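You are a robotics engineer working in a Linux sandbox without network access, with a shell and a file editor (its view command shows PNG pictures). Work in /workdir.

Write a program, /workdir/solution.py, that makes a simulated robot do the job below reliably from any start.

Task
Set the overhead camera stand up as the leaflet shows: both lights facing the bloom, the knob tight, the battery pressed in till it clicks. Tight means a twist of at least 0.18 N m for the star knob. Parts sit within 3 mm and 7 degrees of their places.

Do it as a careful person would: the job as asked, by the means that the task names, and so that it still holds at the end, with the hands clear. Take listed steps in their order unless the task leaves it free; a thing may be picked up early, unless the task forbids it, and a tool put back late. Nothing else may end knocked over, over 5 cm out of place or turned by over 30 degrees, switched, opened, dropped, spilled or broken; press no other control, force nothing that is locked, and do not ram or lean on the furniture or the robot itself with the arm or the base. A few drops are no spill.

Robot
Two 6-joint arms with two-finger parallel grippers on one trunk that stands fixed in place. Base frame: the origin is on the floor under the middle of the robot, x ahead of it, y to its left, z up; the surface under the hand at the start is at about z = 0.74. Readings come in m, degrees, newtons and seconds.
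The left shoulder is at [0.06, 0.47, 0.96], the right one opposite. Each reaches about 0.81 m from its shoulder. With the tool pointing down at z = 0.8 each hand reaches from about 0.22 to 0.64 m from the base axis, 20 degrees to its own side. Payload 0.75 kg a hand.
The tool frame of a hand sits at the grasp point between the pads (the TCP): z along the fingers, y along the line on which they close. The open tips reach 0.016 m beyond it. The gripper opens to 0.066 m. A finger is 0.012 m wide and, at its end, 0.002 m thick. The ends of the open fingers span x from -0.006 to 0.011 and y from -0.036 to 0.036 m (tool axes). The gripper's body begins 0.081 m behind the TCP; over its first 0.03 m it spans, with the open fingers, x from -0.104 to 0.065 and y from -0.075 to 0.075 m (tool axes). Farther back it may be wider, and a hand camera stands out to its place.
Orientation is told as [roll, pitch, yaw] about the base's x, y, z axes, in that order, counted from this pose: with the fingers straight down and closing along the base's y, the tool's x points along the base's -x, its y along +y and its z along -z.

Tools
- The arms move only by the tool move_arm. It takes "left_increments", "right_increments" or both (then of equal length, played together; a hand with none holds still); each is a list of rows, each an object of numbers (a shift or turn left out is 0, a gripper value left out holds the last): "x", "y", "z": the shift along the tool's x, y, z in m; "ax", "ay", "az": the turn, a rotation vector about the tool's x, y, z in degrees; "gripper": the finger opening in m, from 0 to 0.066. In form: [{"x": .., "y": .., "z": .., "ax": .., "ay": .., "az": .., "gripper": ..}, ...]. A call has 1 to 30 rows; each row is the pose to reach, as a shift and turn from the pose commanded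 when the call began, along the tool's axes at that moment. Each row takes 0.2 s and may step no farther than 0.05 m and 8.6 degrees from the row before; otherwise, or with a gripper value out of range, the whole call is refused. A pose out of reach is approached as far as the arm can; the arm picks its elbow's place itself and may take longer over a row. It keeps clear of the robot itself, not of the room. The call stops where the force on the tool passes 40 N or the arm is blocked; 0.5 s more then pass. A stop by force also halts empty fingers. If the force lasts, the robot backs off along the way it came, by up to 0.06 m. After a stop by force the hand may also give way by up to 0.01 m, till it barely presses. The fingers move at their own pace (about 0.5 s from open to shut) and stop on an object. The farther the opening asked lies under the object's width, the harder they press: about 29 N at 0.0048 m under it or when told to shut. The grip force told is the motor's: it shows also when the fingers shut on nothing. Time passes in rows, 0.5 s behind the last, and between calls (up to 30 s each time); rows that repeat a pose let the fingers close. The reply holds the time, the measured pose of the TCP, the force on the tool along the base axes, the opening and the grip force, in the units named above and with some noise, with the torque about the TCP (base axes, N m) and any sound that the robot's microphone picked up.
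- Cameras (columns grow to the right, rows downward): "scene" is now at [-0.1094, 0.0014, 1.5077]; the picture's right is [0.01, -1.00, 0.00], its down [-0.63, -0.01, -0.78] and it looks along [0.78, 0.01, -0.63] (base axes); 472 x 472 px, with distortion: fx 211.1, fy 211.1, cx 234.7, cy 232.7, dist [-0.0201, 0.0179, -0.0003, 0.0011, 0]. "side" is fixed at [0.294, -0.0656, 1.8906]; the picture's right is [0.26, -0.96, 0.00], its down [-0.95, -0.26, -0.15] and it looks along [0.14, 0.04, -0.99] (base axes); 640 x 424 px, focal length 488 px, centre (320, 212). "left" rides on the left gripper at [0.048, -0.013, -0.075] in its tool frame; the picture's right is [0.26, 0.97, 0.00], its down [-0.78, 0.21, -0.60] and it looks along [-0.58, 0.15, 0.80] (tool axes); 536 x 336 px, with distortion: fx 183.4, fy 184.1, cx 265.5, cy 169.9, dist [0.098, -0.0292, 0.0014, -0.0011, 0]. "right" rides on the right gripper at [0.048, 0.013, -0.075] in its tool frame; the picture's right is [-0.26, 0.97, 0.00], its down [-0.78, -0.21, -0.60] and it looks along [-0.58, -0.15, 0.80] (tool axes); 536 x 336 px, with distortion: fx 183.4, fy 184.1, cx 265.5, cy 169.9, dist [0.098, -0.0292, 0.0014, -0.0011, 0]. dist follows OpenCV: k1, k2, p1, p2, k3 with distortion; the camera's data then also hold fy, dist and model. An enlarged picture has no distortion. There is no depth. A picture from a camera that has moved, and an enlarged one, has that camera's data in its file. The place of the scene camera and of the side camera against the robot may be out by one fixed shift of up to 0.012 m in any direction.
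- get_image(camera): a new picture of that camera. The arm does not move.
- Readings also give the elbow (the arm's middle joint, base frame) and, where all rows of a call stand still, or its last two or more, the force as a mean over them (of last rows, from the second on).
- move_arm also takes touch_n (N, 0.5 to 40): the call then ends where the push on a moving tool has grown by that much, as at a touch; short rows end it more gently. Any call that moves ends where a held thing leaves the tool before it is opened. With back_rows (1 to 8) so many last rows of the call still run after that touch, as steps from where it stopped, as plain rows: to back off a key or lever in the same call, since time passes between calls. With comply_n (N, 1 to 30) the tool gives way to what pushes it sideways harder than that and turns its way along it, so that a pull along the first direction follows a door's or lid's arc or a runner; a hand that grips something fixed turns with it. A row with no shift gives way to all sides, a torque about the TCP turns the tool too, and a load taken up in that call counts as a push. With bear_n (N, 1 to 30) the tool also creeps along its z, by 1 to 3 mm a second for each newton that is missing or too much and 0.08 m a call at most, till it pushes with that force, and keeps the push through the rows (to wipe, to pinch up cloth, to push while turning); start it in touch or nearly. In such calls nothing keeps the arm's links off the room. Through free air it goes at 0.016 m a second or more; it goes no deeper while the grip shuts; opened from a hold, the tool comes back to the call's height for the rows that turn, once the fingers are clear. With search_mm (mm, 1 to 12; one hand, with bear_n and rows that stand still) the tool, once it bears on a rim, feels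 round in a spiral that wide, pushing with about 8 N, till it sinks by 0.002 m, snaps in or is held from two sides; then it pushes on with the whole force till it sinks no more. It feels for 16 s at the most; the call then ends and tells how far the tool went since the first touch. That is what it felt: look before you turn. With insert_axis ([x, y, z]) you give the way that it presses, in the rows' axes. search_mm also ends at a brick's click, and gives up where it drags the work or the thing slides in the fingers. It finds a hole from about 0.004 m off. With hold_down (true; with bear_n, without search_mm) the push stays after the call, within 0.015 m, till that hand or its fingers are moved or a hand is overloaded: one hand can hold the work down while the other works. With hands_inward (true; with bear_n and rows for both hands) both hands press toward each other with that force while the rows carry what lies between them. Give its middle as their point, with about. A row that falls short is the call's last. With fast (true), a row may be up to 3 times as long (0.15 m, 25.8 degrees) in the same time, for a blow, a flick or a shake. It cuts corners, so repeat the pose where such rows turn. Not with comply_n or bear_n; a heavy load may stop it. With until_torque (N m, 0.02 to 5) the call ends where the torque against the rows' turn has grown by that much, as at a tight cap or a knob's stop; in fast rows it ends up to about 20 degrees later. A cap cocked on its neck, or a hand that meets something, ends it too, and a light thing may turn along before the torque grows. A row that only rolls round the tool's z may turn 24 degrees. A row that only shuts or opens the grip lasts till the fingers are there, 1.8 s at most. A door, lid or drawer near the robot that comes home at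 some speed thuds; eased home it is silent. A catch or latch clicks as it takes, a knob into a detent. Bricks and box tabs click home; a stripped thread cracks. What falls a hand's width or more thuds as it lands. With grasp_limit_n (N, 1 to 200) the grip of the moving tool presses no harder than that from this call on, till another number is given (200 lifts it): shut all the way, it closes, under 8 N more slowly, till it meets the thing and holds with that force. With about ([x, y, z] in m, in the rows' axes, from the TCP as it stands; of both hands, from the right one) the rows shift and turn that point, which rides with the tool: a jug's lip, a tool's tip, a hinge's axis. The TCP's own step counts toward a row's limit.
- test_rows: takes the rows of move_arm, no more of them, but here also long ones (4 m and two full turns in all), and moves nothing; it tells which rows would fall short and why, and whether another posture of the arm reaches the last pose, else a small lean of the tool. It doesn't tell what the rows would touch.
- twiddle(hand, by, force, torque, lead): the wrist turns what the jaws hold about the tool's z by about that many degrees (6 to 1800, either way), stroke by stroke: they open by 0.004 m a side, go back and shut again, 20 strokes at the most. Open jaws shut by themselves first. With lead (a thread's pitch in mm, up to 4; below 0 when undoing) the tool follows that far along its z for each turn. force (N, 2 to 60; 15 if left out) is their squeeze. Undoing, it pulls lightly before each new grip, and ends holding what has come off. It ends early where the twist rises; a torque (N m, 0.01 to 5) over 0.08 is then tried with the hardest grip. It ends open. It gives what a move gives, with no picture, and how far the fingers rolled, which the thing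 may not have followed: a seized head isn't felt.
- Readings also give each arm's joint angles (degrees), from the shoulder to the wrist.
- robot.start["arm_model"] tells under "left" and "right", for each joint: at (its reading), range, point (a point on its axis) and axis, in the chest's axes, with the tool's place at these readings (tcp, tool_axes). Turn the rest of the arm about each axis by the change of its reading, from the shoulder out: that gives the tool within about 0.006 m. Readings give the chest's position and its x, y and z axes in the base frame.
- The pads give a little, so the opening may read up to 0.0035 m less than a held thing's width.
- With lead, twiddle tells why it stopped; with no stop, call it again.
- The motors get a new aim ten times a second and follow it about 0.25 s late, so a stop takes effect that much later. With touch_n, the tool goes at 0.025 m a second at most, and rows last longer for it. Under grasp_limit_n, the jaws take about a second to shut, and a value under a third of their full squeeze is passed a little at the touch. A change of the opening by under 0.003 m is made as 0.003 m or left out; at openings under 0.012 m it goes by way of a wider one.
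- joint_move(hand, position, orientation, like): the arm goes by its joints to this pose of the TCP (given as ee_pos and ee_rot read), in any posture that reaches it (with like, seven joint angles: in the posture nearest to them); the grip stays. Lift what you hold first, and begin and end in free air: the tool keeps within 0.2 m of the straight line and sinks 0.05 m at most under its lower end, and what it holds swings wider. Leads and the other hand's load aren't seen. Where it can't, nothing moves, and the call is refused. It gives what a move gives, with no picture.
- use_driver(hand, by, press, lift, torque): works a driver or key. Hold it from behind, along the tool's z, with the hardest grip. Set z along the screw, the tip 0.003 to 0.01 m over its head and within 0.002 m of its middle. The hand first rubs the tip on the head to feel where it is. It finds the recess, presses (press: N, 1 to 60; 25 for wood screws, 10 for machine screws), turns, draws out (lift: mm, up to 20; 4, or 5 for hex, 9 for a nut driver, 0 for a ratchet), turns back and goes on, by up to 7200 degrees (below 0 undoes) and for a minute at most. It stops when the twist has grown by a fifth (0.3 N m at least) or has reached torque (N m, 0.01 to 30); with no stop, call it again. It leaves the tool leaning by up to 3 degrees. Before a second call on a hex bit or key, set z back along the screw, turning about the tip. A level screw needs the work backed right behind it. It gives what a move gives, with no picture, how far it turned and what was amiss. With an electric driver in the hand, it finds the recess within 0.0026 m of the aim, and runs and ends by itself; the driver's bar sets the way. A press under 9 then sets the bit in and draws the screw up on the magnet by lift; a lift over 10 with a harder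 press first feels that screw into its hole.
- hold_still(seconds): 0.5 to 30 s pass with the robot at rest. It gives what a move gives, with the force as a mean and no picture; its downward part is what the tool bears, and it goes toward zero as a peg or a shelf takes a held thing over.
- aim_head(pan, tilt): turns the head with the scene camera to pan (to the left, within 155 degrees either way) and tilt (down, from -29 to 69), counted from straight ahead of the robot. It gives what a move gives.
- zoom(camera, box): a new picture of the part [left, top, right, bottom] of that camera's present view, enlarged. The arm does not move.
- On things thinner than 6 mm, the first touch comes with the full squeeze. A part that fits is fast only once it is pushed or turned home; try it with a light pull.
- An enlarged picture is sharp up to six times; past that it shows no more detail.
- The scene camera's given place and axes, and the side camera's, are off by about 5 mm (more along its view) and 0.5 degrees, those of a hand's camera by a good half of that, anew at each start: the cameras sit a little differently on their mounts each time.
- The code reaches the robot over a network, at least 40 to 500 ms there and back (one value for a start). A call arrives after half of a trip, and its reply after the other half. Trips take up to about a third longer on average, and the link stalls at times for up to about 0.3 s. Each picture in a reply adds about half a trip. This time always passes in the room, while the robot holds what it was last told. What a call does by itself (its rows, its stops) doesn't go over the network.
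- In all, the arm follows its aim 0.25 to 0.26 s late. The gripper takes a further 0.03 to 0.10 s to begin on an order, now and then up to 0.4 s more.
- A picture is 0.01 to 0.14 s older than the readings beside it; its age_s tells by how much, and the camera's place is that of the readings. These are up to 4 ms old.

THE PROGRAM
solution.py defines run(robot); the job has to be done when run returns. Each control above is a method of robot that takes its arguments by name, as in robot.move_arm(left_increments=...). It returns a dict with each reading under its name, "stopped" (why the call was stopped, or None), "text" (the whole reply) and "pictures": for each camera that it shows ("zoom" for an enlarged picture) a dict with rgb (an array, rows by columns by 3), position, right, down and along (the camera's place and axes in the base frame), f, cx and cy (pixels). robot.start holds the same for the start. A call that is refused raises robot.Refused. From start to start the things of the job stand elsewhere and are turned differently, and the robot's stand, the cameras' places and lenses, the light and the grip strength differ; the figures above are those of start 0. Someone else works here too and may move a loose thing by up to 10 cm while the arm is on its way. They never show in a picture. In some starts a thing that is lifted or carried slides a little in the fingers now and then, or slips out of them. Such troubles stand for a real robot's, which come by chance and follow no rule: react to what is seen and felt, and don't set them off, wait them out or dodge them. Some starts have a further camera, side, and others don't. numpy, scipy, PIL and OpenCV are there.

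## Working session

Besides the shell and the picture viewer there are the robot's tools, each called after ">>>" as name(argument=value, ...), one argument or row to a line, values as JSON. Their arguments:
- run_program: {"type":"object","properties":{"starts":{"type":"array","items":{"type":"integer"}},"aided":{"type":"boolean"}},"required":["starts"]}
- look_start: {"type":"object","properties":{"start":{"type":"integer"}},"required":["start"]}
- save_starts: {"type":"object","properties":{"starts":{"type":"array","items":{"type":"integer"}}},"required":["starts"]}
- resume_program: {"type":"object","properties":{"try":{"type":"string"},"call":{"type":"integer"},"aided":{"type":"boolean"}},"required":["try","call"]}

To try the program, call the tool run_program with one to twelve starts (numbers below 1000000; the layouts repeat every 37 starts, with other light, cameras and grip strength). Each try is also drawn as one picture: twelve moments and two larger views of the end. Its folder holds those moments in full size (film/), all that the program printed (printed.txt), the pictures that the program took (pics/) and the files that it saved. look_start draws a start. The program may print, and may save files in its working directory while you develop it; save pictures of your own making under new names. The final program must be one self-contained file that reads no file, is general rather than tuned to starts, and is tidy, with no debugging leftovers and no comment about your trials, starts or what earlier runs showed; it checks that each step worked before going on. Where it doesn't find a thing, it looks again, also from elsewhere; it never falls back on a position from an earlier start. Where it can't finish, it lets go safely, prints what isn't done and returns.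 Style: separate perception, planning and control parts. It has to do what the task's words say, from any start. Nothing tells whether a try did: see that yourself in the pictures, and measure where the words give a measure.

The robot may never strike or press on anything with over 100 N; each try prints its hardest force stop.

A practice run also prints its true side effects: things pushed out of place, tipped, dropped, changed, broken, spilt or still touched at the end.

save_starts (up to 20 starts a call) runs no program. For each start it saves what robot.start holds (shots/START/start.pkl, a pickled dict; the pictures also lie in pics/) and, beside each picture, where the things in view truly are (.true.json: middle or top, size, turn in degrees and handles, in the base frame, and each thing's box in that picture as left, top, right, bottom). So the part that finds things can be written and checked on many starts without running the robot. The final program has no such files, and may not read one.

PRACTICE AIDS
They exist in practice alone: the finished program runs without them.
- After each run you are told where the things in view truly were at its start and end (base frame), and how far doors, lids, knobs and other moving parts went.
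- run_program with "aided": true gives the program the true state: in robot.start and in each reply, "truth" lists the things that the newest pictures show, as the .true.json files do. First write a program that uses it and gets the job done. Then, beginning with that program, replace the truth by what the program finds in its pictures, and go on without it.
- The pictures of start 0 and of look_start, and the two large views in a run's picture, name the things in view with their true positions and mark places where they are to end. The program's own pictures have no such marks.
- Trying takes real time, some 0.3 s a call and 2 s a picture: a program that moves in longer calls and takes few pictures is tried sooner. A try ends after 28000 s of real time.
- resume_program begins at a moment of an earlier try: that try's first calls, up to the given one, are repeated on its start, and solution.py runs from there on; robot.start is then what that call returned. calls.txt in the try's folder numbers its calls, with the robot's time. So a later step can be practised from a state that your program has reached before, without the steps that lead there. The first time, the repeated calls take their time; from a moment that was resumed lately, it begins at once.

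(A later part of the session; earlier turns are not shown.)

View /workdir/runs/042_start25/film.png

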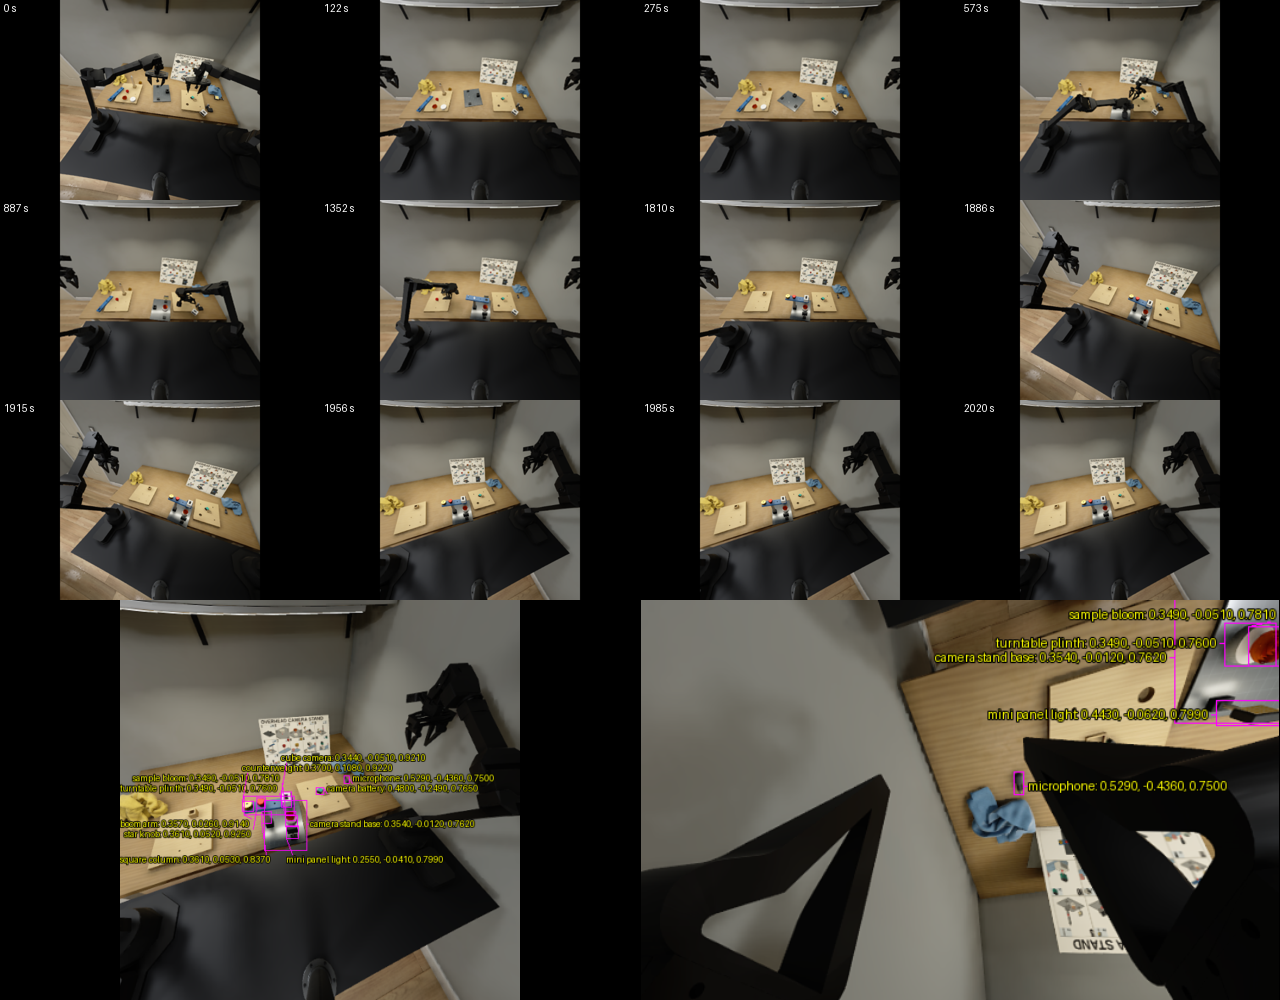

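```bash
cd /workdir && ls runs/042_start25 && ls runs/042_start25/pics | tail -12 && tail -30 runs/042_start25/calls.txt | cut -c1-200; cat src/e_search.py
```

```text
calls.txt
film
film.png
pics
printed.txt
solution.py
990_zoom.json
990_zoom.png
991_zoom.json
991_zoom.png
992_zoom.json
992_zoom.png
993_zoom.json
993_zoom.png
994_zoom.json
994_zoom.png
999_scene.json
999_scene.png
1218 2004.9 s zoom
1219 2005.3 s zoom
1220 2005.7 s zoom
1221 2006.1 s zoom
1222 2006.5 s zoom
1223 2007.0 s zoom
1224 2007.4 s zoom
1225 2007.8 s zoom
1226 2008.2 s zoom
1227 2008.7 s zoom
1228 2009.1 s zoom
1229 2009.5 s zoom
1230 2010.0 s zoom
1231 2013.3 s aim_head
1232 2013.6 s get_image
1233 2014.0 s zoom
1234 2014.4 s zoom
1235 2014.8 s zoom
1236 2015.2 s zoom
1237 2015.7 s zoom
1238 2016.1 s zoom
1239 2016.5 s zoom
1240 2016.9 s zoom
1241 2017.3 s zoom
1242 2017.8 s zoom
1243 2018.2 s zoom
1244 2018.6 s zoom
1245 2019.0 s zoom
1246 2019.5 s zoom
1247 2019.9 s zoom


# ======================================================================================================================
# Perception: finding the table, the slabs on it and the loose parts
# ======================================================================================================================

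class Overhead:
    """A layer of a view as seen from straight above, on a grid that can be turned about its middle."""

    CELL, HALF, MIDDLE = 4 * MM, 230, np.array([0.45, 0.0])

    def __init__(self, view, layer, z=TABLE):
        cells = np.stack(np.meshgrid(*[np.arange(2 * self.HALF + 1)] * 2, indexing='ij'), -1)
        pixels = view.project(np.dstack([self.places(cells), np.full(cells.shape[:2], z)]))
        self.grid = cv2.remap(cv2.GaussianBlur(layer, (0, 0), 1.5), pixels.astype(np.float32), None, cv2.INTER_LINEAR,
                              borderMode=cv2.BORDER_REPLICATE)

    def places(self, cells, turn=0.0):
        return self.MIDDLE + (np.asarray(cells) - self.HALF) * self.CELL @ rz(turn)[:2, :2].T

    def cells(self, places):
        return np.clip(np.round((places[..., :2] - self.MIDDLE) / self.CELL).astype(int) + self.HALF, 0, 2 * self.HALF)

    def turned(self, turn):
        matrix = cv2.getRotationMatrix2D((self.HALF, self.HALF), -turn / DEG, 1)
        return cv2.warpAffine(self.grid, matrix, self.grid.shape, borderMode=cv2.BORDER_REPLICATE)

    def rises(self, turn, axis):
        """Where the layer steps up (1) or down (-1) along an axis of the turned grid."""
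        grid = self.turned(turn)
        return np.clip((np.roll(grid, -1, axis) - np.roll(grid, 1, axis)) / 0.2, -1, 1)

    def rectangles(self, size, count):
        """The poses of the rectangles of that size whose outlines stand out best."""
        length, width = np.round(np.array(size) / self.CELL / 2).astype(int)
        found = []
        for turn in np.arange(0, 180, 2) * DEG:
            ends, sides = cv2.blur(self.rises(turn, 0), (2 * width + 1, 1)), cv2.blur(self.rises(turn, 1), (1, 2 * length + 1))
            score = np.roll(ends, length, 0) - np.roll(ends, -length, 0) + np.roll(sides, width, 1) - np.roll(sides, -width, 1)
            for _ in range(2):
                cell = np.unravel_index(score.argmax(), score.shape)
                found.append((score[cell], frame(rz(turn), [*self.places(cell, turn), TABLE])))
                cv2.circle(score, (int(cell[1]), int(cell[0])), int(width), 0, -1)
        poses = []
        for _, pose in sorted(found, key=lambda entry: -entry[0]):
            if all(norm(offset(pose, other)[:3]) > 0.02 or abs(wrap(heading(pose) - heading(other), np.pi)) > 0.3 for other in poses):
                poses.append(pose)
                if len(poses) == count:
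                    break
        return poses


def disc(radius):
    return cv2.getStructuringElement(cv2.MORPH_ELLIPSE, (2 * int(radius) + 1,) * 2)


def bulk(layer, radius):
    """Those areas of a layer that are wider than any loose part."""
    small = cv2.resize(layer, None, fx=8 / radius, fy=8 / radius, interpolation=cv2.INTER_AREA)
    small = cv2.morphologyEx(cv2.morphologyEx(small, cv2.MORPH_CLOSE, disc(3)), cv2.MORPH_OPEN, disc(8))
    return cv2.resize(cv2.dilate(small, disc(3)), layer.shape[::-1])


class Bench:
    """What is known of the table and of all that stands on it."""

    def __init__(self):
        self.slabs = {name: Thing(name) for name in SLABS}
        self.parts = [Thing(name) for name, _, _ in LEAFLET]
        self.steps = [Step(name, self[parent], place) for name, parent, place in LEAFLET]
        self.front = self.wall = self.leaflet = self.bare = None

    def __getitem__(self, name):
        return self.slabs.get(name) or next(part for part in self.parts if part.name == name)

    def things(self, but=()):
        return [thing for thing in [*self.slabs.values(), *self.parts] if thing.pose is not None and thing not in but]

    def bodies(self, but=()):
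        return [(thing.shape, thing.pose) for thing in self.things(but)]

    def loose(self, but=()):
        """The parts whose places are known and that are not fitted yet."""
        return [part for part in self.parts if part.pose is not None and not part.parent and part not in but]

    def neighbours(self, part, pose, within):
        """The loose parts that are within a distance of a part at a pose, the nearest first."""
        gaps = {other: clearance([(other.shape, other.pose)], [(part.shape, pose)]) for other in self.loose([part])}
        return sorted((other for other in gaps if gaps[other] < within), key=gaps.get)

    def burdens(self, part):
        """The loose parts that would be raised or toppled if a part were lifted."""
        def gap(other, lift):
            return clearance([(other.shape, other.pose)], [(part.shape, moved(part.pose, lift * EZ))])

        return [other for other in self.neighbours(part, part.pose, 0.02)
                if min(gap(other, lift) for lift in (0.006, 0.012, 0.02, 0.03, 0.04)) < min(gap(other, 0), 0) - 1.5 * MM]

    def riders(self, thing):
        """All the parts that are fitted on a thing."""
        return [rider for part in self.parts if part.parent is thing for rider in [part, *self.riders(part)]]

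    def shift(self, thing, pose):
        """Moves a thing together with all that is fitted on it."""
        for rider in self.riders(thing):
            rider.pose = pose @ inv(thing.pose) @ rider.pose
        thing.pose = pose

    def ground(self, points, margin=0.0):
        """The height of the table, or of the slab on it, under each point."""
        heights = np.full(points.shape[:-1], TABLE)
        for slab in self.slabs.values():
            if slab.pose is not None:
                top = slab.shape.solids[0].corners.max(0) + (margin, margin, 0)
                local = (points[..., :2] - slab.pose[:2, 3]) @ slab.pose[:2, :2]
                heights[(np.abs(local[..., 0]) < top[0]) & (np.abs(local[..., 1]) < top[1])] = TABLE + top[2]
        return heights

    def heights(self, shape, poses):
        """How far a shape is above the ground at each of the poses."""
        points = apply_all(poses, shape.outline)
        return (points[..., 2] - self.ground(points, -2 * MM)).min(1)

    def inside(self, points):
        """How far the points lie from the table's front edge and from the wall."""
        return np.minimum(points[..., 0] - self.front, points[..., 1] - self.wall)

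    def holders(self, name):
        return [self.slabs[board].pose @ place for board, place in HOLDERS.get(name, ()) if self.slabs[board].pose is not None]

    def clutter(self, but):
        """Points on the table, in plan, that nothing should be put on: parts, rims, holes, cloths."""
        points = [apply(thing.pose, thing.shape.edge_points if thing.name in BOARDS else thing.shape.cloud) for thing in self.things(but)]
        points += [pose[None, :3, 3] for name in HOLDERS for pose in self.holders(name)]
        covered = self.bare.places(np.argwhere(cv2.morphologyEx((self.bare.grid < 0.5).astype(np.uint8), cv2.MORPH_OPEN, disc(6))))
        return np.vstack([np.vstack(points)[:, :2], covered[self.ground(covered) == TABLE][::3]])

    def foreign(self, view):
        """Which pixels show something off the table, or the leaflet."""
        pixels = np.stack(np.meshgrid(*(np.arange(0, n, 8) for n in view.size)), -1) + 3.5
        points = view.on_level(pixels, TABLE)
        off = (self.inside(points) < 0.004) | (points[..., 1] > 0.66) | (points[..., 0] > 0.95)
        off = np.kron(off, np.ones((8, 8), bool))[:view.size[1], :view.size[0]]
        return off | view.silhouette([(self.leaflet, np.eye(4))] if self.leaflet else [])


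def find_table(view, bench):
    """Finds the table's front edge, the wall at its right, the bare wood and the leaflet."""
    palette = view.palette
    bench.bare = Overhead(view, palette['wood'])
    places = bench.bare.places(np.stack(np.indices(bench.bare.grid.shape), -1))
    x, y = places[:, 0, 0], places[0, :, 1]
    rises = Overhead(view, palette['wood'] * (palette.tones[..., 2] + 1.5)).rises(0, 0)[:, np.abs(y) < 0.45]
    rises = np.percentile(rises, (30, 45, 60), axis=1).mean(0) * (x > 0.1) * (x < 0.34)
    bench.front = x[rises >= 0.7 * rises.max()][-1]
    wooden = cv2.blur(bench.bare.grid, (3, 3))[(x > bench.front + 0.05) & (x < 0.95)] > 0.5
    bench.wall = np.median(y[wooden.argmax(1)])
    paper = (Overhead(view, palette['white']).grid > 0.5) & (bench.inside(places) > 0.03) & (y < 0.6)
    paper = (paper & (bench.ground(np.dstack([places, paper]), 0.02) == TABLE)).astype(np.uint8)
    paper = cv2.morphologyEx(cv2.morphologyEx(paper, cv2.MORPH_OPEN, disc(1)), cv2.MORPH_CLOSE, disc(2))
    outlines = cv2.findContours(paper, cv2.RETR_EXTERNAL, cv2.CHAIN_APPROX_SIMPLE)[0]
    sheet = places[cv2.morphologyEx(cv2.drawContours(paper, outlines, -1, 1, -1), cv2.MORPH_OPEN, disc(12)) > 0]
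    if len(sheet):
        foot = cv2.convexHull((sheet[sheet[:, 0] < sheet[:, 0].min() + 0.15] / MM).astype(np.float32))
        bench.leaflet = Shape(30).prism(cv2.approxPolyDP(foot, 5, True)[:, 0], TABLE / MM + np.array([0, 270]), 'white').finish(100)


def flat(pose):
    return frame(rz(heading(pose)), [*pose[:2, 3], TABLE])


ON_TABLE = spread((15 * MM, 15 * MM, 0.3 * MM), (0.4 * DEG, 0.4 * DEG, 6 * DEG))


def find_slabs(view, bench):
    """Finds the base, which is greyer than all around it, and the two boards, which are lighter; says if it found all."""
    palette = view.palette
    view = copy.copy(view)
    view.doubt = 0
    taken = []
    for name in SLABS:
        shape = KINDS[name].shape
        top = shape.solids[0].corners.max(0)
        layer = 0.4 * palette['plate'] if name == 'base' else palette.tones[..., 2] * palette['wood']
        poses = [pose for pose in Overhead(view, layer, TABLE + top[2]).rectangles(2 * top[:2], 6) if 0.2 < pose[0, 3] < 0.7]
        for pose in poses:
            for half_turn in (0, np.pi):
                fit, = fit_edges([view], [Fit(shape, pose @ frame(rz(half_turn)), ON_TABLE)], widths=(5, 2.5, 1.5))
                taken.append((fit.support, name, flat(fit.pose)))
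    found = {}
    for support, name, pose in sorted(taken, key=lambda entry: -entry[0]):
        if name not in found and support > 0.35 and all(norm(pose[:2, 3] - other[:2, 3]) > 0.17 for other in found.values()):
            found[name] = pose
    for name, pose in found.items():
        if bench[name].pose is None or not bench[name].kind.same(pose, bench[name].pose, 2.5 * MM, 1 * DEG):
            bench.shift(bench[name], pose)
    return len(found) == len(SLABS)


class Evidence:
    """How well poses of one shape agree with the colours in some views; what other things explain counts for nothing."""

    PIXEL = 1.2 * MM
    FAINT = ('steel', 'mirror')

    def __init__(self, views, thing, near, bench, others=(), covers=()):
        self.shape, self.views, self.bench, self.layers = thing.shape, views, bench, []
        self.bare = [~hidden_by(covers, view.eye, apply(thing.pose if covers else np.eye(4), thing.shape.skin)) for view in views]
        self.colours, self.index = np.unique(thing.shape.skin_colours, return_inverse=True)
        for view in views:
            pixel = norm(near - view.eye) / view.f
            known = view.silhouette(others) | bench.foreign(view)
            layers = [np.where(known, -0.1, self._layer(view, colour, pixel)).astype(np.float32) for colour in self.colours]
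            size = tuple(np.maximum(view.size * min(pixel / self.PIXEL, 1), 8).astype(int).tolist())
            layers = [cv2.resize(layer, size, interpolation=cv2.INTER_AREA) for layer in layers]
            self.layers.append(np.pad(layers, ((0, 0), (1, 1), (1, 1)), constant_values=-0.1))

    def _layer(self, view, colour, pixel):
        palette, base = view.palette, self.bench['base']
        layer = palette['steel' if colour in self.FAINT else colour]
        if colour == 'led':
            dots = ramp(cv2.morphologyEx(palette.tones[..., 1], cv2.MORPH_BLACKHAT, disc(3.5 * MM / pixel)), 0.1, 0.2)
            layer = cv2.morphologyEx((layer * dots).astype(np.float32), cv2.MORPH_CLOSE, disc(3.5 * MM / pixel))
            return 2 * cv2.dilate(layer, disc(1.5 * MM / pixel)) - 1
        if colour in ('blue', 'brass'):
            layer = layer * (1 - 0.8 * bulk(layer, 0.036 / pixel))
        if colour in self.FAINT + ('white', 'dark'):
            plate = view.silhouette([(base.shape, base.pose)])
            if plate.any():
                contrast = palette.tones[..., 2] - np.median(palette.tones[..., 2][plate])
                layer = layer * np.where(plate, ramp(-contrast if colour == 'dark' else contrast, 0.25, 0.55), 1)
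        return {'steel': 2 * layer - 0.6, 'mirror': 0.5 * layer - 0.05}.get(colour, 2 * layer - 1)

    def scores(self, poses, stride=1):
        """About 1 where the whole shape lies on its own colours, and about -1 where none of it does."""
        shape, total = self.shape, 0
        normals, index = shape.skin_normals[::stride], self.index[::stride]
        points = apply_all(poses, shape.skin[::stride])
        below = np.maximum(TABLE + BOARD_HEIGHT - 2 * MM - points[..., 2:], 0)
        for view, layers, bare in zip(self.views, self.layers, self.bare):
            sight = view.eye - apply_all(poses, shape.middle[None])
            towards = unit((sight @ poses[:, :3, :3])[:, 0])
            weights = np.maximum(towards @ normals.T, 0) * shape.exposure[(towards @ SIGHT_LINES.T).argmax(1), ::stride]
            weights *= bare[::stride]
            low = (below[..., 0] > 0) & (weights > 0)
            weights[low] *= self.bench.ground((points + below * sight / sight[..., 2:])[low]) < TABLE + BOARD_HEIGHT
            size = np.array(layers.shape[:0:-1]) - 2
            pixels = np.clip((view.project(points) + 0.5) * (size / view.size) + 1, 0, size + 1).astype(int)
            total = total + (weights * layers[index, pixels[..., 1], pixels[..., 0]]).sum(1)
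        return total * 4 / len(index) / len(self.views)

    def merit(self, fit):
        """How well both the colours and the edges bear out a fit; above 0 for a likely one."""
        shown = np.sqrt(min(fit.count / len(self.views) / max(0.4 * len(self.shape.edge_points), 50), 1))
        return self.scores(fit.pose[None])[0] + fit.support * shown - 0.4

    def peaks(self, count):
        """The pixels of the first view around which the shape's colours are thickest, and the shape's point for them."""
        shares = np.bincount(self.index) * np.where(np.isin(self.colours, self.FAINT), 1e-3, 1)
        layer = cv2.GaussianBlur(np.maximum(self.layers[0][shares > 0.25 * shares.max()].max(0), 0), (0, 0), 5)
        peaks = []
        while len(peaks) < count and layer.max() > 0.1:
            row, column = np.unravel_index(layer.argmax(), layer.shape)
            peaks.append((column - 0.5, row - 0.5))
            cv2.circle(layer, (int(column), int(row)), int(max(0.4 * self.shape.radius, 0.02) / self.PIXEL), 0, -1)
        heart = np.average(self.shape.skin, 0, (shares > 0.25 * shares.max())[self.index])
        return np.reshape(peaks, (-1, 2)) * self.views[0].size / (np.array(layer.shape[::-1]) - 2), heart


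def climb(score, poses, pivot, shifts, turns, rounds, children, finest):
    """Improves each of the poses by ever smaller random steps, turning it about a pivot given in its own frame."""
    random = np.random.default_rng(0)
    poses, best = score(poses)
    for scale in np.geomspace(1, finest, rounds):
        trials = np.repeat(poses, children, axis=0)
        steps = random.normal(size=(len(trials), 6)) * np.r_[shifts, turns] * scale * (random.random((len(trials), 6)) < 0.6)
        rotations = Rotation.from_rotvec(steps[:, 3:]).as_matrix() @ trials[:, :3, :3]
        trials, scores = score(frames(rotations, (trials[:, :3, :3] - rotations) @ pivot + trials[:, :3, 3] + steps[:, :3]))
        winners = scores.reshape(-1, children).argmax(1) + np.arange(len(poses)) * children
        better = scores[winners] > best
        poses[better], best[better] = trials[winners[better]], scores[winners[better]]
    return poses, best


def find_stalk(views, pose, covers):
    """The bloom's pose, turned about its head, which looks alike from all sides, if its stalk is far from what is green."""
    head, ways = apply(pose, 33 * MM * EZ), np.vstack([pose[:3, 2], directions(3000)])
    ways = ways[ways @ pose[:3, 2] > 0.4]
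    beads = [(15.5, 6)] + [(depth, 2) for depth in np.linspace(22, 31, 7)]
    scores = -60 * norm(ways - ways[0], axis=1)
    for view in views:
        scale, green = view.f * MM / view.local(head)[2], view.palette['stalk']
        corner = view.project(head) - 50 * scale
        layer = green - 0.6 * ramp(view.palette.tones[..., 2], -1.2, -0.6) * (1 - np.maximum(green, view.palette['petal']))
        layer = cv2.warpAffine(layer, np.c_[np.eye(2), -corner] / scale, (100, 100))
        covered = np.zeros((len(ways), 100, 100), bool)
        for depth, radius in beads:
            points = head - depth * MM * ways
            shown = np.flatnonzero(~view.hidden(points, covers))
            cells = (view.project(points[shown]) - corner)[:, None] / scale + np.argwhere(disc(radius)) - radius
            cells = np.clip(np.round(cells), 0, 99).astype(int)
            covered[shown[:, None], cells[..., 1], cells[..., 0]] = True
        scores += covered.reshape(len(ways), -1) @ layer.ravel()
    way = ways[scores.argmax()]
    return pose if angle(way, ways[0]) < 8 * DEG else frame(swing(ways[0], way), head) @ moved(pose, -head)


def find_part(views, thing, bench, near=None, within=0.06, off_base=False):
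    """Searches the views for a part, anywhere or near a point; gives the best fit and its score, or None and 0."""
    kind, shape, eye = thing.kind, thing.shape, views[0].eye
    others = bench.bodies([thing, *bench.slabs.values()]) + [(bench['base'].shape if off_base else SOCKETS, bench['base'].pose)]
    evidence = Evidence(views, thing, np.array([0.45, 0, TABLE]) if near is None else near, bench, others)
    pixels, heart = evidence.peaks(7 if near is None else 3)
    seeds, holders = views[0].on_level(pixels, TABLE + 0.012), bench.holders(thing.name)
    if near is not None:
        seeds = np.vstack([near, seeds[norm(seeds - near, axis=1) < within + norm(heart - shape.middle)]])
        holders = [pose for pose in holders if norm(apply(pose, shape.middle) - near) < within]
    rests = np.array([twin[:3, :3].T @ rest for rest in kind.rests for twin in kind.twins()])

    def lowered(poses):
        """The poses moved along the line of sight till they lie on the ground."""
        for _ in range(2):
            sight = apply_all(poses, shape.middle[None])[:, 0] - eye
            poses = moved(poses, sight * (-bench.heights(shape, poses) / sight[:, 2])[:, None])
        return poses

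    def score(poses):
        poses = lowered(poses) if len(views) == 1 else poses
        level = np.arccos(np.clip((poses[:, 2, :3] @ rests.T).max(1), -1, 1))
        height = bench.heights(shape, poses)
        odd = 0.15 * np.minimum(level, 0.8) + 3 * np.minimum(np.abs(height), 0.05) + 20 * np.maximum(-height - 3 * MM, 0)
        return poses, evidence.scores(poses, 3) - odd - disbelief(poses)

    def disbelief(poses):
        middles = apply_all(poses, shape.middle[None])[:, 0]
        return sum((0.4 * (norm(middles - mirage, axis=1) < 0.04) for mirage in thing.mirages if near is None), 0 * middles[:, 0])

    starts = []
    for seed, rest in itertools.product(seeds, kind.lies):
        rotations = np.array([rz(turn) @ swing(rest, EZ) for turn in np.arange(36) * np.pi / 18])
        poses = lowered(frames(rotations, seed - rotations @ heart))
        starts += list(poses[evidence.scores(poses, 3).reshape(4, 9).argmax(1) + 9 * np.arange(4)])
    candidates = []
    if starts:
        reach = max(0.25 * shape.radius, 7 * MM)
        poses, scores = climb(score, np.array(starts), heart, (reach, reach, 0.7 * reach), (0.25, 0.25, 0.3), 6, 16, 0.4)
        poses, scores = climb(score, poses[np.argsort(-scores)[:20]], heart, (reach / 2,) * 3, (0.25, 0.25, 0.25), 16, 20, 0.1)
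        for pose in poses[np.argsort(-scores)]:
            if len(candidates) < 5 and not any(thing.kind.same(pose, other.pose, 3 * MM, 15 * DEG) for other in candidates):
                candidates.append(Fit(shape, pose, shifted_to(spread((5 * MM, 5 * MM, 2 * MM), 8 * DEG), pose[:3, :3] @ shape.middle)))
    if near is not None and thing.pose is not None:
        candidates.append(guess(thing, 3 * MM, 4 * DEG))
    loose = len(candidates)
    holders = sorted(holders, key=lambda pose: -evidence.scores(pose[None])[0])[:4]
    candidates += [Fit(shape, pose, spread(1.5 * MM, (1.5 * DEG, 1.5 * DEG, 8 * DEG))) for pose in holders]
    best = (None, 0)
    for i, candidate in enumerate(candidates):
        fit, = fit_edges(views, [candidate], bench.bodies([thing]), (3, 1.5) if len(views) == 1 else (7, 4, 2))
        merit = evidence.merit(fit) + 0.25 * (i >= loose) - 0.1 * ramp((rests @ fit.pose[2, :3]).max(), 0, -1)
        merit -= disbelief(fit.pose[None])[0]
        if merit > best[1]:
            best = (fit, merit)
    return best


SEARCH_ORDER = ('boom', 'plinth', 'bloom', 'knob', 'column', 'counterweight', 'camera', 'battery', 'light', 'microphone')


def still_there(view, part, bench):
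    """Whether a view of the whole table shows a part at the pose that is noted for it."""
    fit, = fit_edges([view], [guess(part, 2 * MM, 2 * DEG)], bench.bodies([part]), (3, 1.5))
    merit = Evidence([view], part, part.middle, bench).merit(fit)
    return merit > 0.45 and part.kind.same(fit.pose, part.pose, 4 * MM, 6 * DEG)


def find_parts(view, bench, parts):
    """Searches a view of the whole table for the parts, the plainest first; those that do not show get no pose."""
    parts = [part for part in parts if part.pose is None or not still_there(view, part, bench)]
    for part in parts:
        part.pose, part.examined = None, False
    for off_base, part in itertools.product((True, False), sorted(parts, key=lambda part: SEARCH_ORDER.index(part.name))):
        if part.pose is None:
            fit, merit = find_part([view], part, bench, off_base=off_base)
            part.pose = fit.pose if merit > 0.1 else None
```

```bash
cd /workdir && cat src/g_planning.py
```

```text
# ======================================================================================================================
# Planning: free space, routes and lookouts
# ======================================================================================================================

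def block(xs, ys, zs):
    return Shape(400).lofted([(z, xs, ys) for z in zs]).finish(10), np.eye(4)


TABLE_TOP = block((150, 1200), (-1000, 1000), (600, TABLE / MM))
PLATFORM = block((-400, 188), (-620, 620), (775, 835))
PEDESTAL = Shape(30).cylinder(200, (830, 1050), 'dark').finish(40)
WALL = block((-400, 1200), (-200, 10), (600, 1600))[0]
LOOK_TURNS = np.array([swing(EZ, way) @ rz(roll) for way in directions(240) if way[2] < -0.15 for roll in np.arange(12) * np.pi / 6])
TRAVEL = np.array([0.5, 0.5, 0.4, 0.2, 0.25, 0.15])     # about how many metres a radian of each joint moves the hand


class Room:
    """Finds where an arm can be and how it gets there without touching anything."""

    MARGIN = 25 * MM

    def __init__(self, bench, arms):
        self.bench, self.arms, self.random = bench, arms, np.random.default_rng(0)

    def fixtures(self):
        fixtures = [TABLE_TOP, PLATFORM] + [(PEDESTAL, frame(p=arm.chain.shoulder * (1, 1, 0))) for arm in self.arms.values()]
        if self.bench.wall is not None:
            fixtures.append((WALL, frame(p=self.bench.wall * EY)))
        return fixtures + ([(self.bench.leaflet, np.eye(4))] if self.bench.leaflet else [])

    def obstacles(self, arm, but=()):
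        other = self.arms[other_hand(arm.hand)]
        return self.fixtures() + self.bench.bodies([arm.load, *but]) + other.chain.bodies(other.q, other.gap)

    def route(self, arm, goal):
        """The corners of a path in joint space to the goal, or None. Near its ends it may pass as close to things as they do."""
        obstacles = self.obstacles(arm)
        gap = functools.partial(self._gap, arm, obstacles)
        ends = [(arm.chain.tool(q), gap(q)) for q in (arm.q, goal)]

        def free(a, b):
            count = int(np.abs(b - a) @ TRAVEL / 0.03) + 2
            for i in self.random.permutation(count):
                q = a + (b - a) * (i + 1) / count
                needs = [room - 3 * MM + 0.12 * norm(offset(pose, arm.chain.tool(q)) * (1, 1, 1, 0.1, 0.1, 0.1)) for pose, room in ends]
                if not arm.chain.allows(q, 8 * DEG) or gap(q) < min(self.MARGIN, *needs):
                    return False
            return True

        nodes, known = np.array([arm.q, goal]), {}
        for extra in self._waypoints(arm, goal):
            nodes = np.vstack([nodes, *(q for q in extra if q is not None and free(q, q))])
            while True:
                lengths = norm((nodes[:, None] - nodes) * TRAVEL, axis=2) + 0.05
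                for leg, passable in known.items():
                    lengths[leg] = lengths[leg[::-1]] = lengths[leg] * passable
                following = dijkstra(lengths, indices=1, return_predecessors=True)[1]
                if following[0] < 0:
                    break
                path = [0]
                while path[-1] != 1:
                    leg = tuple(sorted((path[-1], following[path[-1]])))
                    if leg not in known:
                        known[leg] = free(*nodes[list(leg)])
                    if not known[leg]:
                        break
                    path.append(following[path[-1]])
                else:
                    return nodes[path[1:]]
        return None

    @staticmethod
    def _gap(arm, obstacles, q):
        return clearance(arm.bodies(q, max(arm.gap, arm.opening)), obstacles)

    def _waypoints(self, arm, goal):
        """Ever wilder sets of joint angles for a route to go by."""
        yield []
        chain, lift = arm.chain, np.eye(6)[1] * DEG
        ends = [chain.tool(q) for q in (arm.q, goal)]
        yield ([arm.rest] + [q - raised * lift for q in (arm.q, goal) for raised in (7, 15, 28, 45)]
               + [chain.solve(pose) for end in ends for pose in (backed(end, 0.04), backed(end, 0.09), moved(end, 0.07 * EZ))])
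        for scatter in (8, 15, 30):
            blends = arm.q + np.clip(self.random.uniform(-0.4, 1.4, (14, 1)), 0, 1) * (goal - arm.q)
            yield blends - self.random.uniform(0, 50, (14, 1)) * lift + self.random.normal(0, scatter * DEG, (14, 6))

    def lookout(self, arm, points, distance, taste, keep_off=(), but=()):
        """A route to where the hand's camera sees the points, or None. Taste rates joint angles and sight lines."""
        middle = points.mean(0)
        poses = frames(LOOK_TURNS, middle - LOOK_TURNS @ (0.008, 0, distance))
        angles, eyes = arm.chain.solve_all(poses), (poses @ arm.chain.mount)[:, :3, 3]
        costs = np.nan_to_num(arm.chain.strain(angles) + taste(angles, unit(eyes - middle)), nan=np.inf, posinf=np.inf)
        obstacles, screens = self.obstacles(arm) + list(keep_off), self.obstacles(arm, but)[1:]
        for _ in range(3):
            best = (np.inf, None)
            for i in np.argsort(costs):
                if costs[i] >= best[0]:
                    break
                if self._gap(arm, obstacles, angles[i]) > 20 * MM:
                    best = min(best, (costs[i] + 3 * hidden_by(screens, eyes[i], points).mean(), i), key=lambda entry: entry[0])
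                else:
                    costs[i] = np.inf
            if best[1] is None:
                break
            route = self.route(arm, angles[best[1]])
            if route is not None:
                return route
            costs[norm((angles - angles[best[1]]) * TRAVEL, axis=1) < 0.2] = np.inf
        return None


# ======================================================================================================================
# Planning: how to grip a part, and where to put it down and grip it anew if one grip will not do
# ======================================================================================================================

APPROACH, LIFT = 50 * MM, 25 * MM
NOWHERE = np.zeros((0, 3))
ABOUT_HAND = hand_with(0.03).corners


@dataclass
class Grip:
    tool: np.ndarray            # in the part's frame
    width: float
    cost: float = 0.0


@functools.cache
def grips_of(kind):
    """All the grips that the pinches of a kind of part allow."""
    grips = []
    for pinch in kind.pinches:
        first = EY if pinch.axis[2] else -EZ
        for turn, depth, across in itertools.product(np.arange(48) * np.pi / 24, pinch.depths, (pinch.axis, -pinch.axis)):
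            along = rot(turn * pinch.axis) @ first
            pad = FINGERTIP * (not kind.screwed, 1, 1) - depth * MM * EZ
            tool = frame(np.stack([np.cross(across, along), across, along], 1), np.array(pinch.point) * MM) @ frame(p=-pad)
            if clearance([(hand_with((pinch.width + 3) * MM), tool)], [(kind.shape, np.eye(4))]) > 0.3 * MM:
                grips.append(Grip(tool, pinch.width * MM, pinch.cost + 0.5 * (depth < pinch.depths[0])))
    return grips


@dataclass
class Move:
    """One carry of a part: the arm and its grip, and the part's pose and the fingers' opening at either end."""
    arm: 'Arm'
    grip: Grip
    start: np.ndarray
    opening: float
    end: np.ndarray
    end_opening: float
    last: bool
    cost: float


class Transfer:
    """Plans the carries that bring a part to a goal or, without one, to any free spot. Its stations are poses of the part;
    a link joins a station to an arm and a grip. Links are checked for room only when a plan would use them."""

    CARRY = 3.0

    def __init__(self, room, part, goal=None, keep_off=NOWHERE, ignore=(), shun=()):
        self.room, self.part, self.kind, self.goal, self.keep_off = room, part, part.kind, goal, keep_off
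        self.arms, self.twins, self.grips = list(room.arms.values()), part.kind.twins(24), list(grips_of(part.kind))
        self.obstacles = room.fixtures() + room.bench.bodies([part, *ignore])
        self.holder = next((arm for arm in self.arms if arm.load is part), None)
        if self.holder:
            self.grips.append(Grip(inv(self.holder.held), self.holder.gap))
        self.tools = self.twins[:, None] @ np.array([grip.tool for grip in self.grips])
        self.stations, self.links, self.families, self.openings = [], np.zeros((0, 4), int), np.zeros(0, int), {}
        self.costs, self.surcharges = np.zeros((2, 0))
        if self.holder:
            self._link(0, [[0, self.arms.index(self.holder), 0, len(self.grips) - 1]], [0])
            self.stations.append(part.pose)
            self.openings[0] = 0
        else:
            height = room.bench.heights(part.shape, part.pose[None])[0]
            self._add([moved(self.kind.levelled(part.pose), -height * (abs(height) < 4 * MM) * EZ)])
        for hand, tool in shun:
            alike = np.einsum('nij,ij->n', self._tool(*self.links.T)[:, :3, 1:3], tool[:3, 1:3]) > 1.95
            self.costs += alike * (self.links[:, 1] == HANDS.index(hand))
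        if goal is not None:
            self._add([goal])

    def plan(self, rests=()):
        """The first carry of the best plan, or None. The part may be put down in its steady ways, or in the given ones."""
        move = self._search(2 * self.CARRY + 1) if self.goal is not None else None
        if move is None:
            for poses in self._resting_poses(rests or self.kind.rests):
                self._add(poses)
            move = self._search(30)
        return move

    def _tool(self, station, arm, twin, grip):
        return np.asarray(self.stations)[station] @ self.tools[twin, grip]

    def _add(self, poses):
        """Adds stations that differ only by a level shift and turn, with all their links that are within reach."""
        final = self.goal is not None and len(self.stations) == 1
        lowest = (poses[0] @ self.tools)[..., 2, :] @ np.c_[ABOUT_HAND, np.ones(len(ABOUT_HAND))].T
        usable = lowest.min(-1) > TABLE
        if final and self.kind.screwed:
            usable &= (self.tools[..., 2, 2] < -0.997) & (np.array([grip.width for grip in self.grips]) > 27 * MM)
        twins, grips = np.nonzero(usable)
        station, twin, grip = np.repeat(np.arange(len(poses)), len(twins)), np.tile(twins, len(poses)), np.tile(grips, len(poses))
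        tools = np.asarray(poses)[station] @ self.tools[twin, grip]
        costs = 0.5 * np.array([entry.cost for entry in self.grips])[grip] + 1.2 * (1 + tools[:, 2, 2])
        if self.stations and not final:
            costs += 20 * (apply(poses[0], self.kind.shape.middle)[2] - TABLE)
        for i, arm in enumerate(self.arms):
            angles = arm.chain.solve_all(tools)
            strain = arm.chain.strain(angles)
            if final and self.kind.screwed:
                strain[~((angles[:, 5] < -95 * DEG) & (angles[:, 2] > 35 * DEG))] = np.inf
            links = np.c_[station + len(self.stations), np.full(len(tools), i), twin, grip]
            self._link(len(self.stations), links[strain < 9], (costs + strain)[strain < 9])
        self.stations += list(poses)

    def _link(self, group, links, costs):
        """Adds links. Those of one arm and grip to a group of stations are a family, and are likely to be cramped alike."""
        families = np.dot(links, (0, 1, 2, 2 * len(self.twins))) + group * 2 * len(self.twins) * len(self.grips)
        self.links, self.families = np.vstack([self.links, links]), np.r_[self.families, families]
        self.costs, self.surcharges = np.r_[self.costs, costs], np.r_[self.surcharges, np.zeros(len(links))]

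    def _resting_poses(self, rests):
        """For each way of lying and each height of the ground, poses of the part at some free spots."""
        bench, shape = self.room.bench, self.kind.shape
        taken = cKDTree(np.vstack([bench.clutter([self.part]), self.keep_off[:, :2]]))
        grid = np.array(list(itertools.product(np.arange(0.24, 0.66, 0.015), np.arange(-0.6, 0.6, 0.015), [TABLE])))
        merit = np.minimum(np.minimum(taken.query(grid[:, :2])[0], bench.inside(grid) - 0.02), shape.radius + 0.035)
        merit -= 0.04 * np.abs(np.min([norm((grid - arm.chain.shoulder)[:, :2], axis=1) for arm in self.arms], axis=0) - 0.42)
        merit -= 0.02 * norm(grid - self.part.middle, axis=1)
        spots = []
        while len(spots) < 16 and merit.max() > 0:
            spots.append(grid[merit.argmax()])
            merit[norm(grid - spots[-1], axis=1) < 0.09] = 0
        spots = np.reshape(spots, (-1, 3))
        for rest, ground in itertools.product(rests, np.unique(bench.ground(spots))):
            lying = swing(rest, EZ)
            turns = np.arange(1 if abs(rest[2]) > 0.99 and not self.kind.folds else 12) * np.pi / 6
            rise = EZ * (ground - TABLE - ((shape.corners - shape.middle) @ lying[2]).min())
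            poses = np.array([frame(rz(turn) @ lying, spot + rise) @ frame(p=-shape.middle)
                              for spot in spots[bench.ground(spots) == ground] for turn in turns])
            poses = poses[taken.query(apply_all(poses, shape.outline)[..., :2])[0].min(1) > 10 * MM]
            if len(poses):
                yield poses

    def _search(self, limit):
        count = len(self.grips)
        station, holds = self.links[:, 0], self.links[:, 1] * count + self.links[:, 3]
        for _ in range(1500):
            costs, remaining = self.costs + self.surcharges, np.full(len(self.stations), np.inf)
            remaining[slice(1, None) if self.goal is None else 1] = 0
            for _ in range(1 if self.goal is None or len(self.stations) == 2 else 4):
                puts, holding = costs + np.where(station > 0, remaining[station], np.inf), np.full(2 * count, np.inf)
                np.minimum.at(holding, holds, puts)
                picks = costs + holding[holds] + self.CARRY
                np.minimum.at(remaining, station, picks)
            if not remaining[0] < limit:
                return None
            chain, here = [], 0
            while remaining[here] > 0:
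                pick = np.where(station == here, picks, np.inf).argmin()
                chain += [pick, np.where(holds == holds[pick], puts, np.inf).argmin()]
                here = station[chain[-1]]
            if all(self._check(link) for link in chain):
                (_, arm, twin, grip), (end, _, end_twin, _) = self.links[chain[:2]]
                return Move(self.arms[arm], self.grips[grip], self.stations[0] @ self.twins[twin], self.openings[chain[0]],
                            self.stations[end] @ self.twins[end_twin], self.openings[chain[1]], len(chain) == 2, remaining[0])
        return None

    def _check(self, link):
        """Charges a link and its family for how cramped the hand is as it comes and goes; says if that was expected."""
        if link in self.openings:
            return True
        station, arm, _, grip = self.links[link]
        chain, tool, width = self.arms[arm].chain, self._tool(*self.links[link]), self.grips[grip].width
        part, lift = self.stations[station], self.kind.entry + LIFT
        poses = [tool, backed(tool, 0.02), backed(tool, APPROACH), moved(tool, lift / 2 * EZ), moved(tool, lift * EZ)]
        angles = chain.solve_all(np.array(poses), 3 * DEG)
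        cost, self.openings[link] = np.inf, 0
        if np.ptp(angles, axis=0).max() < 50 * DEG and all(clearance(chain.bodies(q, width), self.obstacles) > 0 for q in angles[3:]):
            for spare, price in ((14 * MM, 0), (8 * MM, 0.2)):
                opening, least = min(width + spare, OPEN), Shape.NEAR
                for q in angles[:3]:
                    if least > 0:
                        least = min(least, clearance(chain.bodies(q, opening), self.obstacles + [(self.kind.shape, part)]))
                if least > 0.3 * MM and price + ramp(least, 4 * MM, 0) < cost:
                    cost, self.openings[link] = price + ramp(least, 4 * MM, 0), opening
                if cost < 0.2:
                    break
        expected, family = self.surcharges[link], self.families == self.families[link]
        family[list(self.openings)] = False
        self.surcharges[family], self.surcharges[link] = min(cost, expected + 1), cost
        return cost < expected + 0.1


# ======================================================================================================================
# Planning: sliding the base to where both arms can work on it from above
# ======================================================================================================================

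PLATE = KINDS['base'].shape.solids[0].corners.max(0)[:2]


def plate_distance(poses, points):
    """How far the nearest of the points is from the base's plate at each of the poses."""
    local = (points[None, :, :2] - poses[:, None, :2, 3]) @ poses[:, :2, :2]
    return (np.abs(local) - PLATE).max(2).min(1)


def footprints(things):
    return thinned(np.vstack([apply(thing.pose, thing.shape.cloud) for thing in things]) * (1, 1, 0), 0.012)


def awkwardness(poses, room):
    """How ill the base would stand at each of the poses: 1 for each place on it that is too far away by its leeway."""
    cost = 0
    for hand, place, reach, leeway in (('left', (0, 65), 0.528, 0.008), ('left', (0, 121), 0.55, 0.02), ('left', (0, -40), 0.6, 0.02),
                                       *(('right', (x, -40), 0.55 if x else 0.54, 0.02) for x in (-96, 0, 96))):
        points = apply_all(poses, np.array([[*place, 0]]) * MM)[:, 0]
        excess = np.maximum(norm((points - room.arms[hand].chain.shoulder)[:, :2], axis=1) - reach, 0.26 - points[:, 0])
        cost = cost + (np.maximum(excess, 0) / leeway) ** 2
    overhang = room.bench.front - 0.01 - apply_all(poses, KINDS['base'].shape.corners)[..., 0].min(1)
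    return cost + (np.maximum(overhang, 0) / 0.015) ** 2


def plan_slide(room, fixed, slack):
    """Poses for the base to go through to a handy place, keeping off the fixed things, if that gains more than the slack."""
    base = room.bench['base']
    axes = (np.arange(-20, 21) * 0.01, np.arange(-16, 17) * 0.01, np.arange(36) * np.pi / 18)
    middle = np.round((np.array([0.46, 0]) - base.pose[:2, 3]) / 0.01).astype(int)
    x, y, turn = (a.ravel() for a in np.meshgrid(*axes, indexing='ij'))
    poses = frames(Rotation.from_rotvec(np.outer(turn + heading(base.pose), EZ)).as_matrix(),
                   base.pose[:3, 3] + np.c_[x + middle[0] * 0.01, y + middle[1] * 0.01, 0 * x])
    points = footprints(fixed)
    gaps = np.concatenate([plate_distance(chunk, points) for chunk in np.array_split(poses, 100)])
    tolls = 1 + 4 * ramp(gaps, 0.035, 0) ** 2 + 40 * ramp(gaps, 0.008, -0.01) + 40 * (poses[:, 0, 3] < room.bench.front + 0.09)
    index, edges = np.arange(len(poses)).reshape([len(axis) for axis in axes]), []
    for step in itertools.product((-1, 0, 1), repeat=3):
        ahead = np.roll(index, step, (0, 1, 2)).ravel()
        near = (np.abs(x - x[ahead]) < 0.02) & (np.abs(y - y[ahead]) < 0.02)
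        edges.append((index.ravel()[near], ahead[near], 0.02 * norm(np.multiply(step, (1, 1, 2))) * tolls[ahead[near]]))
    rows, columns, lengths = map(np.concatenate, zip(*edges))
    start = (norm(poses[:, :2, 3] - base.pose[:2, 3], axis=1) + turn).argmin()
    distances, previous = dijkstra(sparse.csr_matrix((lengths, (rows, columns))), indices=start, return_predecessors=True)
    costs = awkwardness(poses, room) + 2 * ramp(gaps, 0.04, 0) ** 2
    path = [(costs + 0.3 * distances).argmin()]
    if costs[start] < costs[path[0]] + slack:
        return poses[[start]]
    while path[-1] != start:
        path.append(previous[path[-1]])
    return poses[path[::-1]]


def drag_path(start, goal, grip, count):
    """The tool's poses as it drags the base, and how far it turns ahead of it because the torque prises the fingers apart."""
    step, gyration, tools, leads = offset(start, goal), 0.135, [start @ grip.tool], []
    for i in range(count):
        pose = nudged(start, step * i / (count - 1))
        socket = apply(pose @ grip.tool, FINGERTIP)
        moment = gyration ** 2 * step[5] - np.cross(socket - pose[:3, 3], step[:3])[2]
        leads.append(9 * DEG * moment / gyration / norm([step[0], step[1], gyration * step[5]]))
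        tools.append(frame(rz(leads[-1]), socket) @ moved(pose @ grip.tool, -socket))
    return np.array(tools), np.abs(leads).max()


def plan_drag(room, path, fixed):
    """An arm, its grip on one of the base's sockets, and a pose on the path to which that grip can take the base straight."""
    base, points = room.bench['base'], footprints(fixed)
    riding = [base, *room.bench.riders(base)]
    around, aboard = room.fixtures() + room.bench.bodies(riding), [(thing.shape, thing.pose) for thing in riding]
    grips = grips_of(base.kind)
    for count in range(len(path), 1, -1):
        step = offset(base.pose, path[count - 1])
        poses = np.array([nudged(base.pose, step * part) for part in np.linspace(0, 1, 7)])
        tight = plate_distance(poses, points).min() < min(plate_distance(path[:count], points).min() - 4 * MM, 0.02)
        if count > 2 and (norm(step[:3]) > 0.15 or abs(step[5]) > 52 * DEG or tight):
            continue
        choices = []
        for arm, grip in itertools.product(room.arms.values(), grips):
            tools, lead = drag_path(base.pose, poses[-1], grip, 7)
            angles = arm.chain.solve_all(np.array([backed(tools[0], APPROACH), *tools, backed(tools[-1], APPROACH)]))
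            if np.abs(np.diff(angles, axis=0)).max() < 40 * DEG:
                slip = np.abs(np.cross(EZ, tools[4, :3, 1]) @ (tools[-1, :3, 3] - tools[0, :3, 3])) * (5 + 40 * lead)
                choices.append((arm.chain.strain(angles).max() + grip.cost + 2 * (1 + tools[0, 2, 2]) + slip, arm, grip, angles))
        for _, arm, grip, angles in sorted(choices, key=lambda choice: choice[0]):
            hands = [arm.chain.bodies(q, grip.width + 16 * MM) for q in angles]
            if clearance(hands[0] + hands[1], aboard) > 2 * MM and all(clearance(hand, around) > 6 * MM for hand in hands):
                return arm, grip, path[count - 1]
    raise Setback('neither hand can take hold of the base')
```

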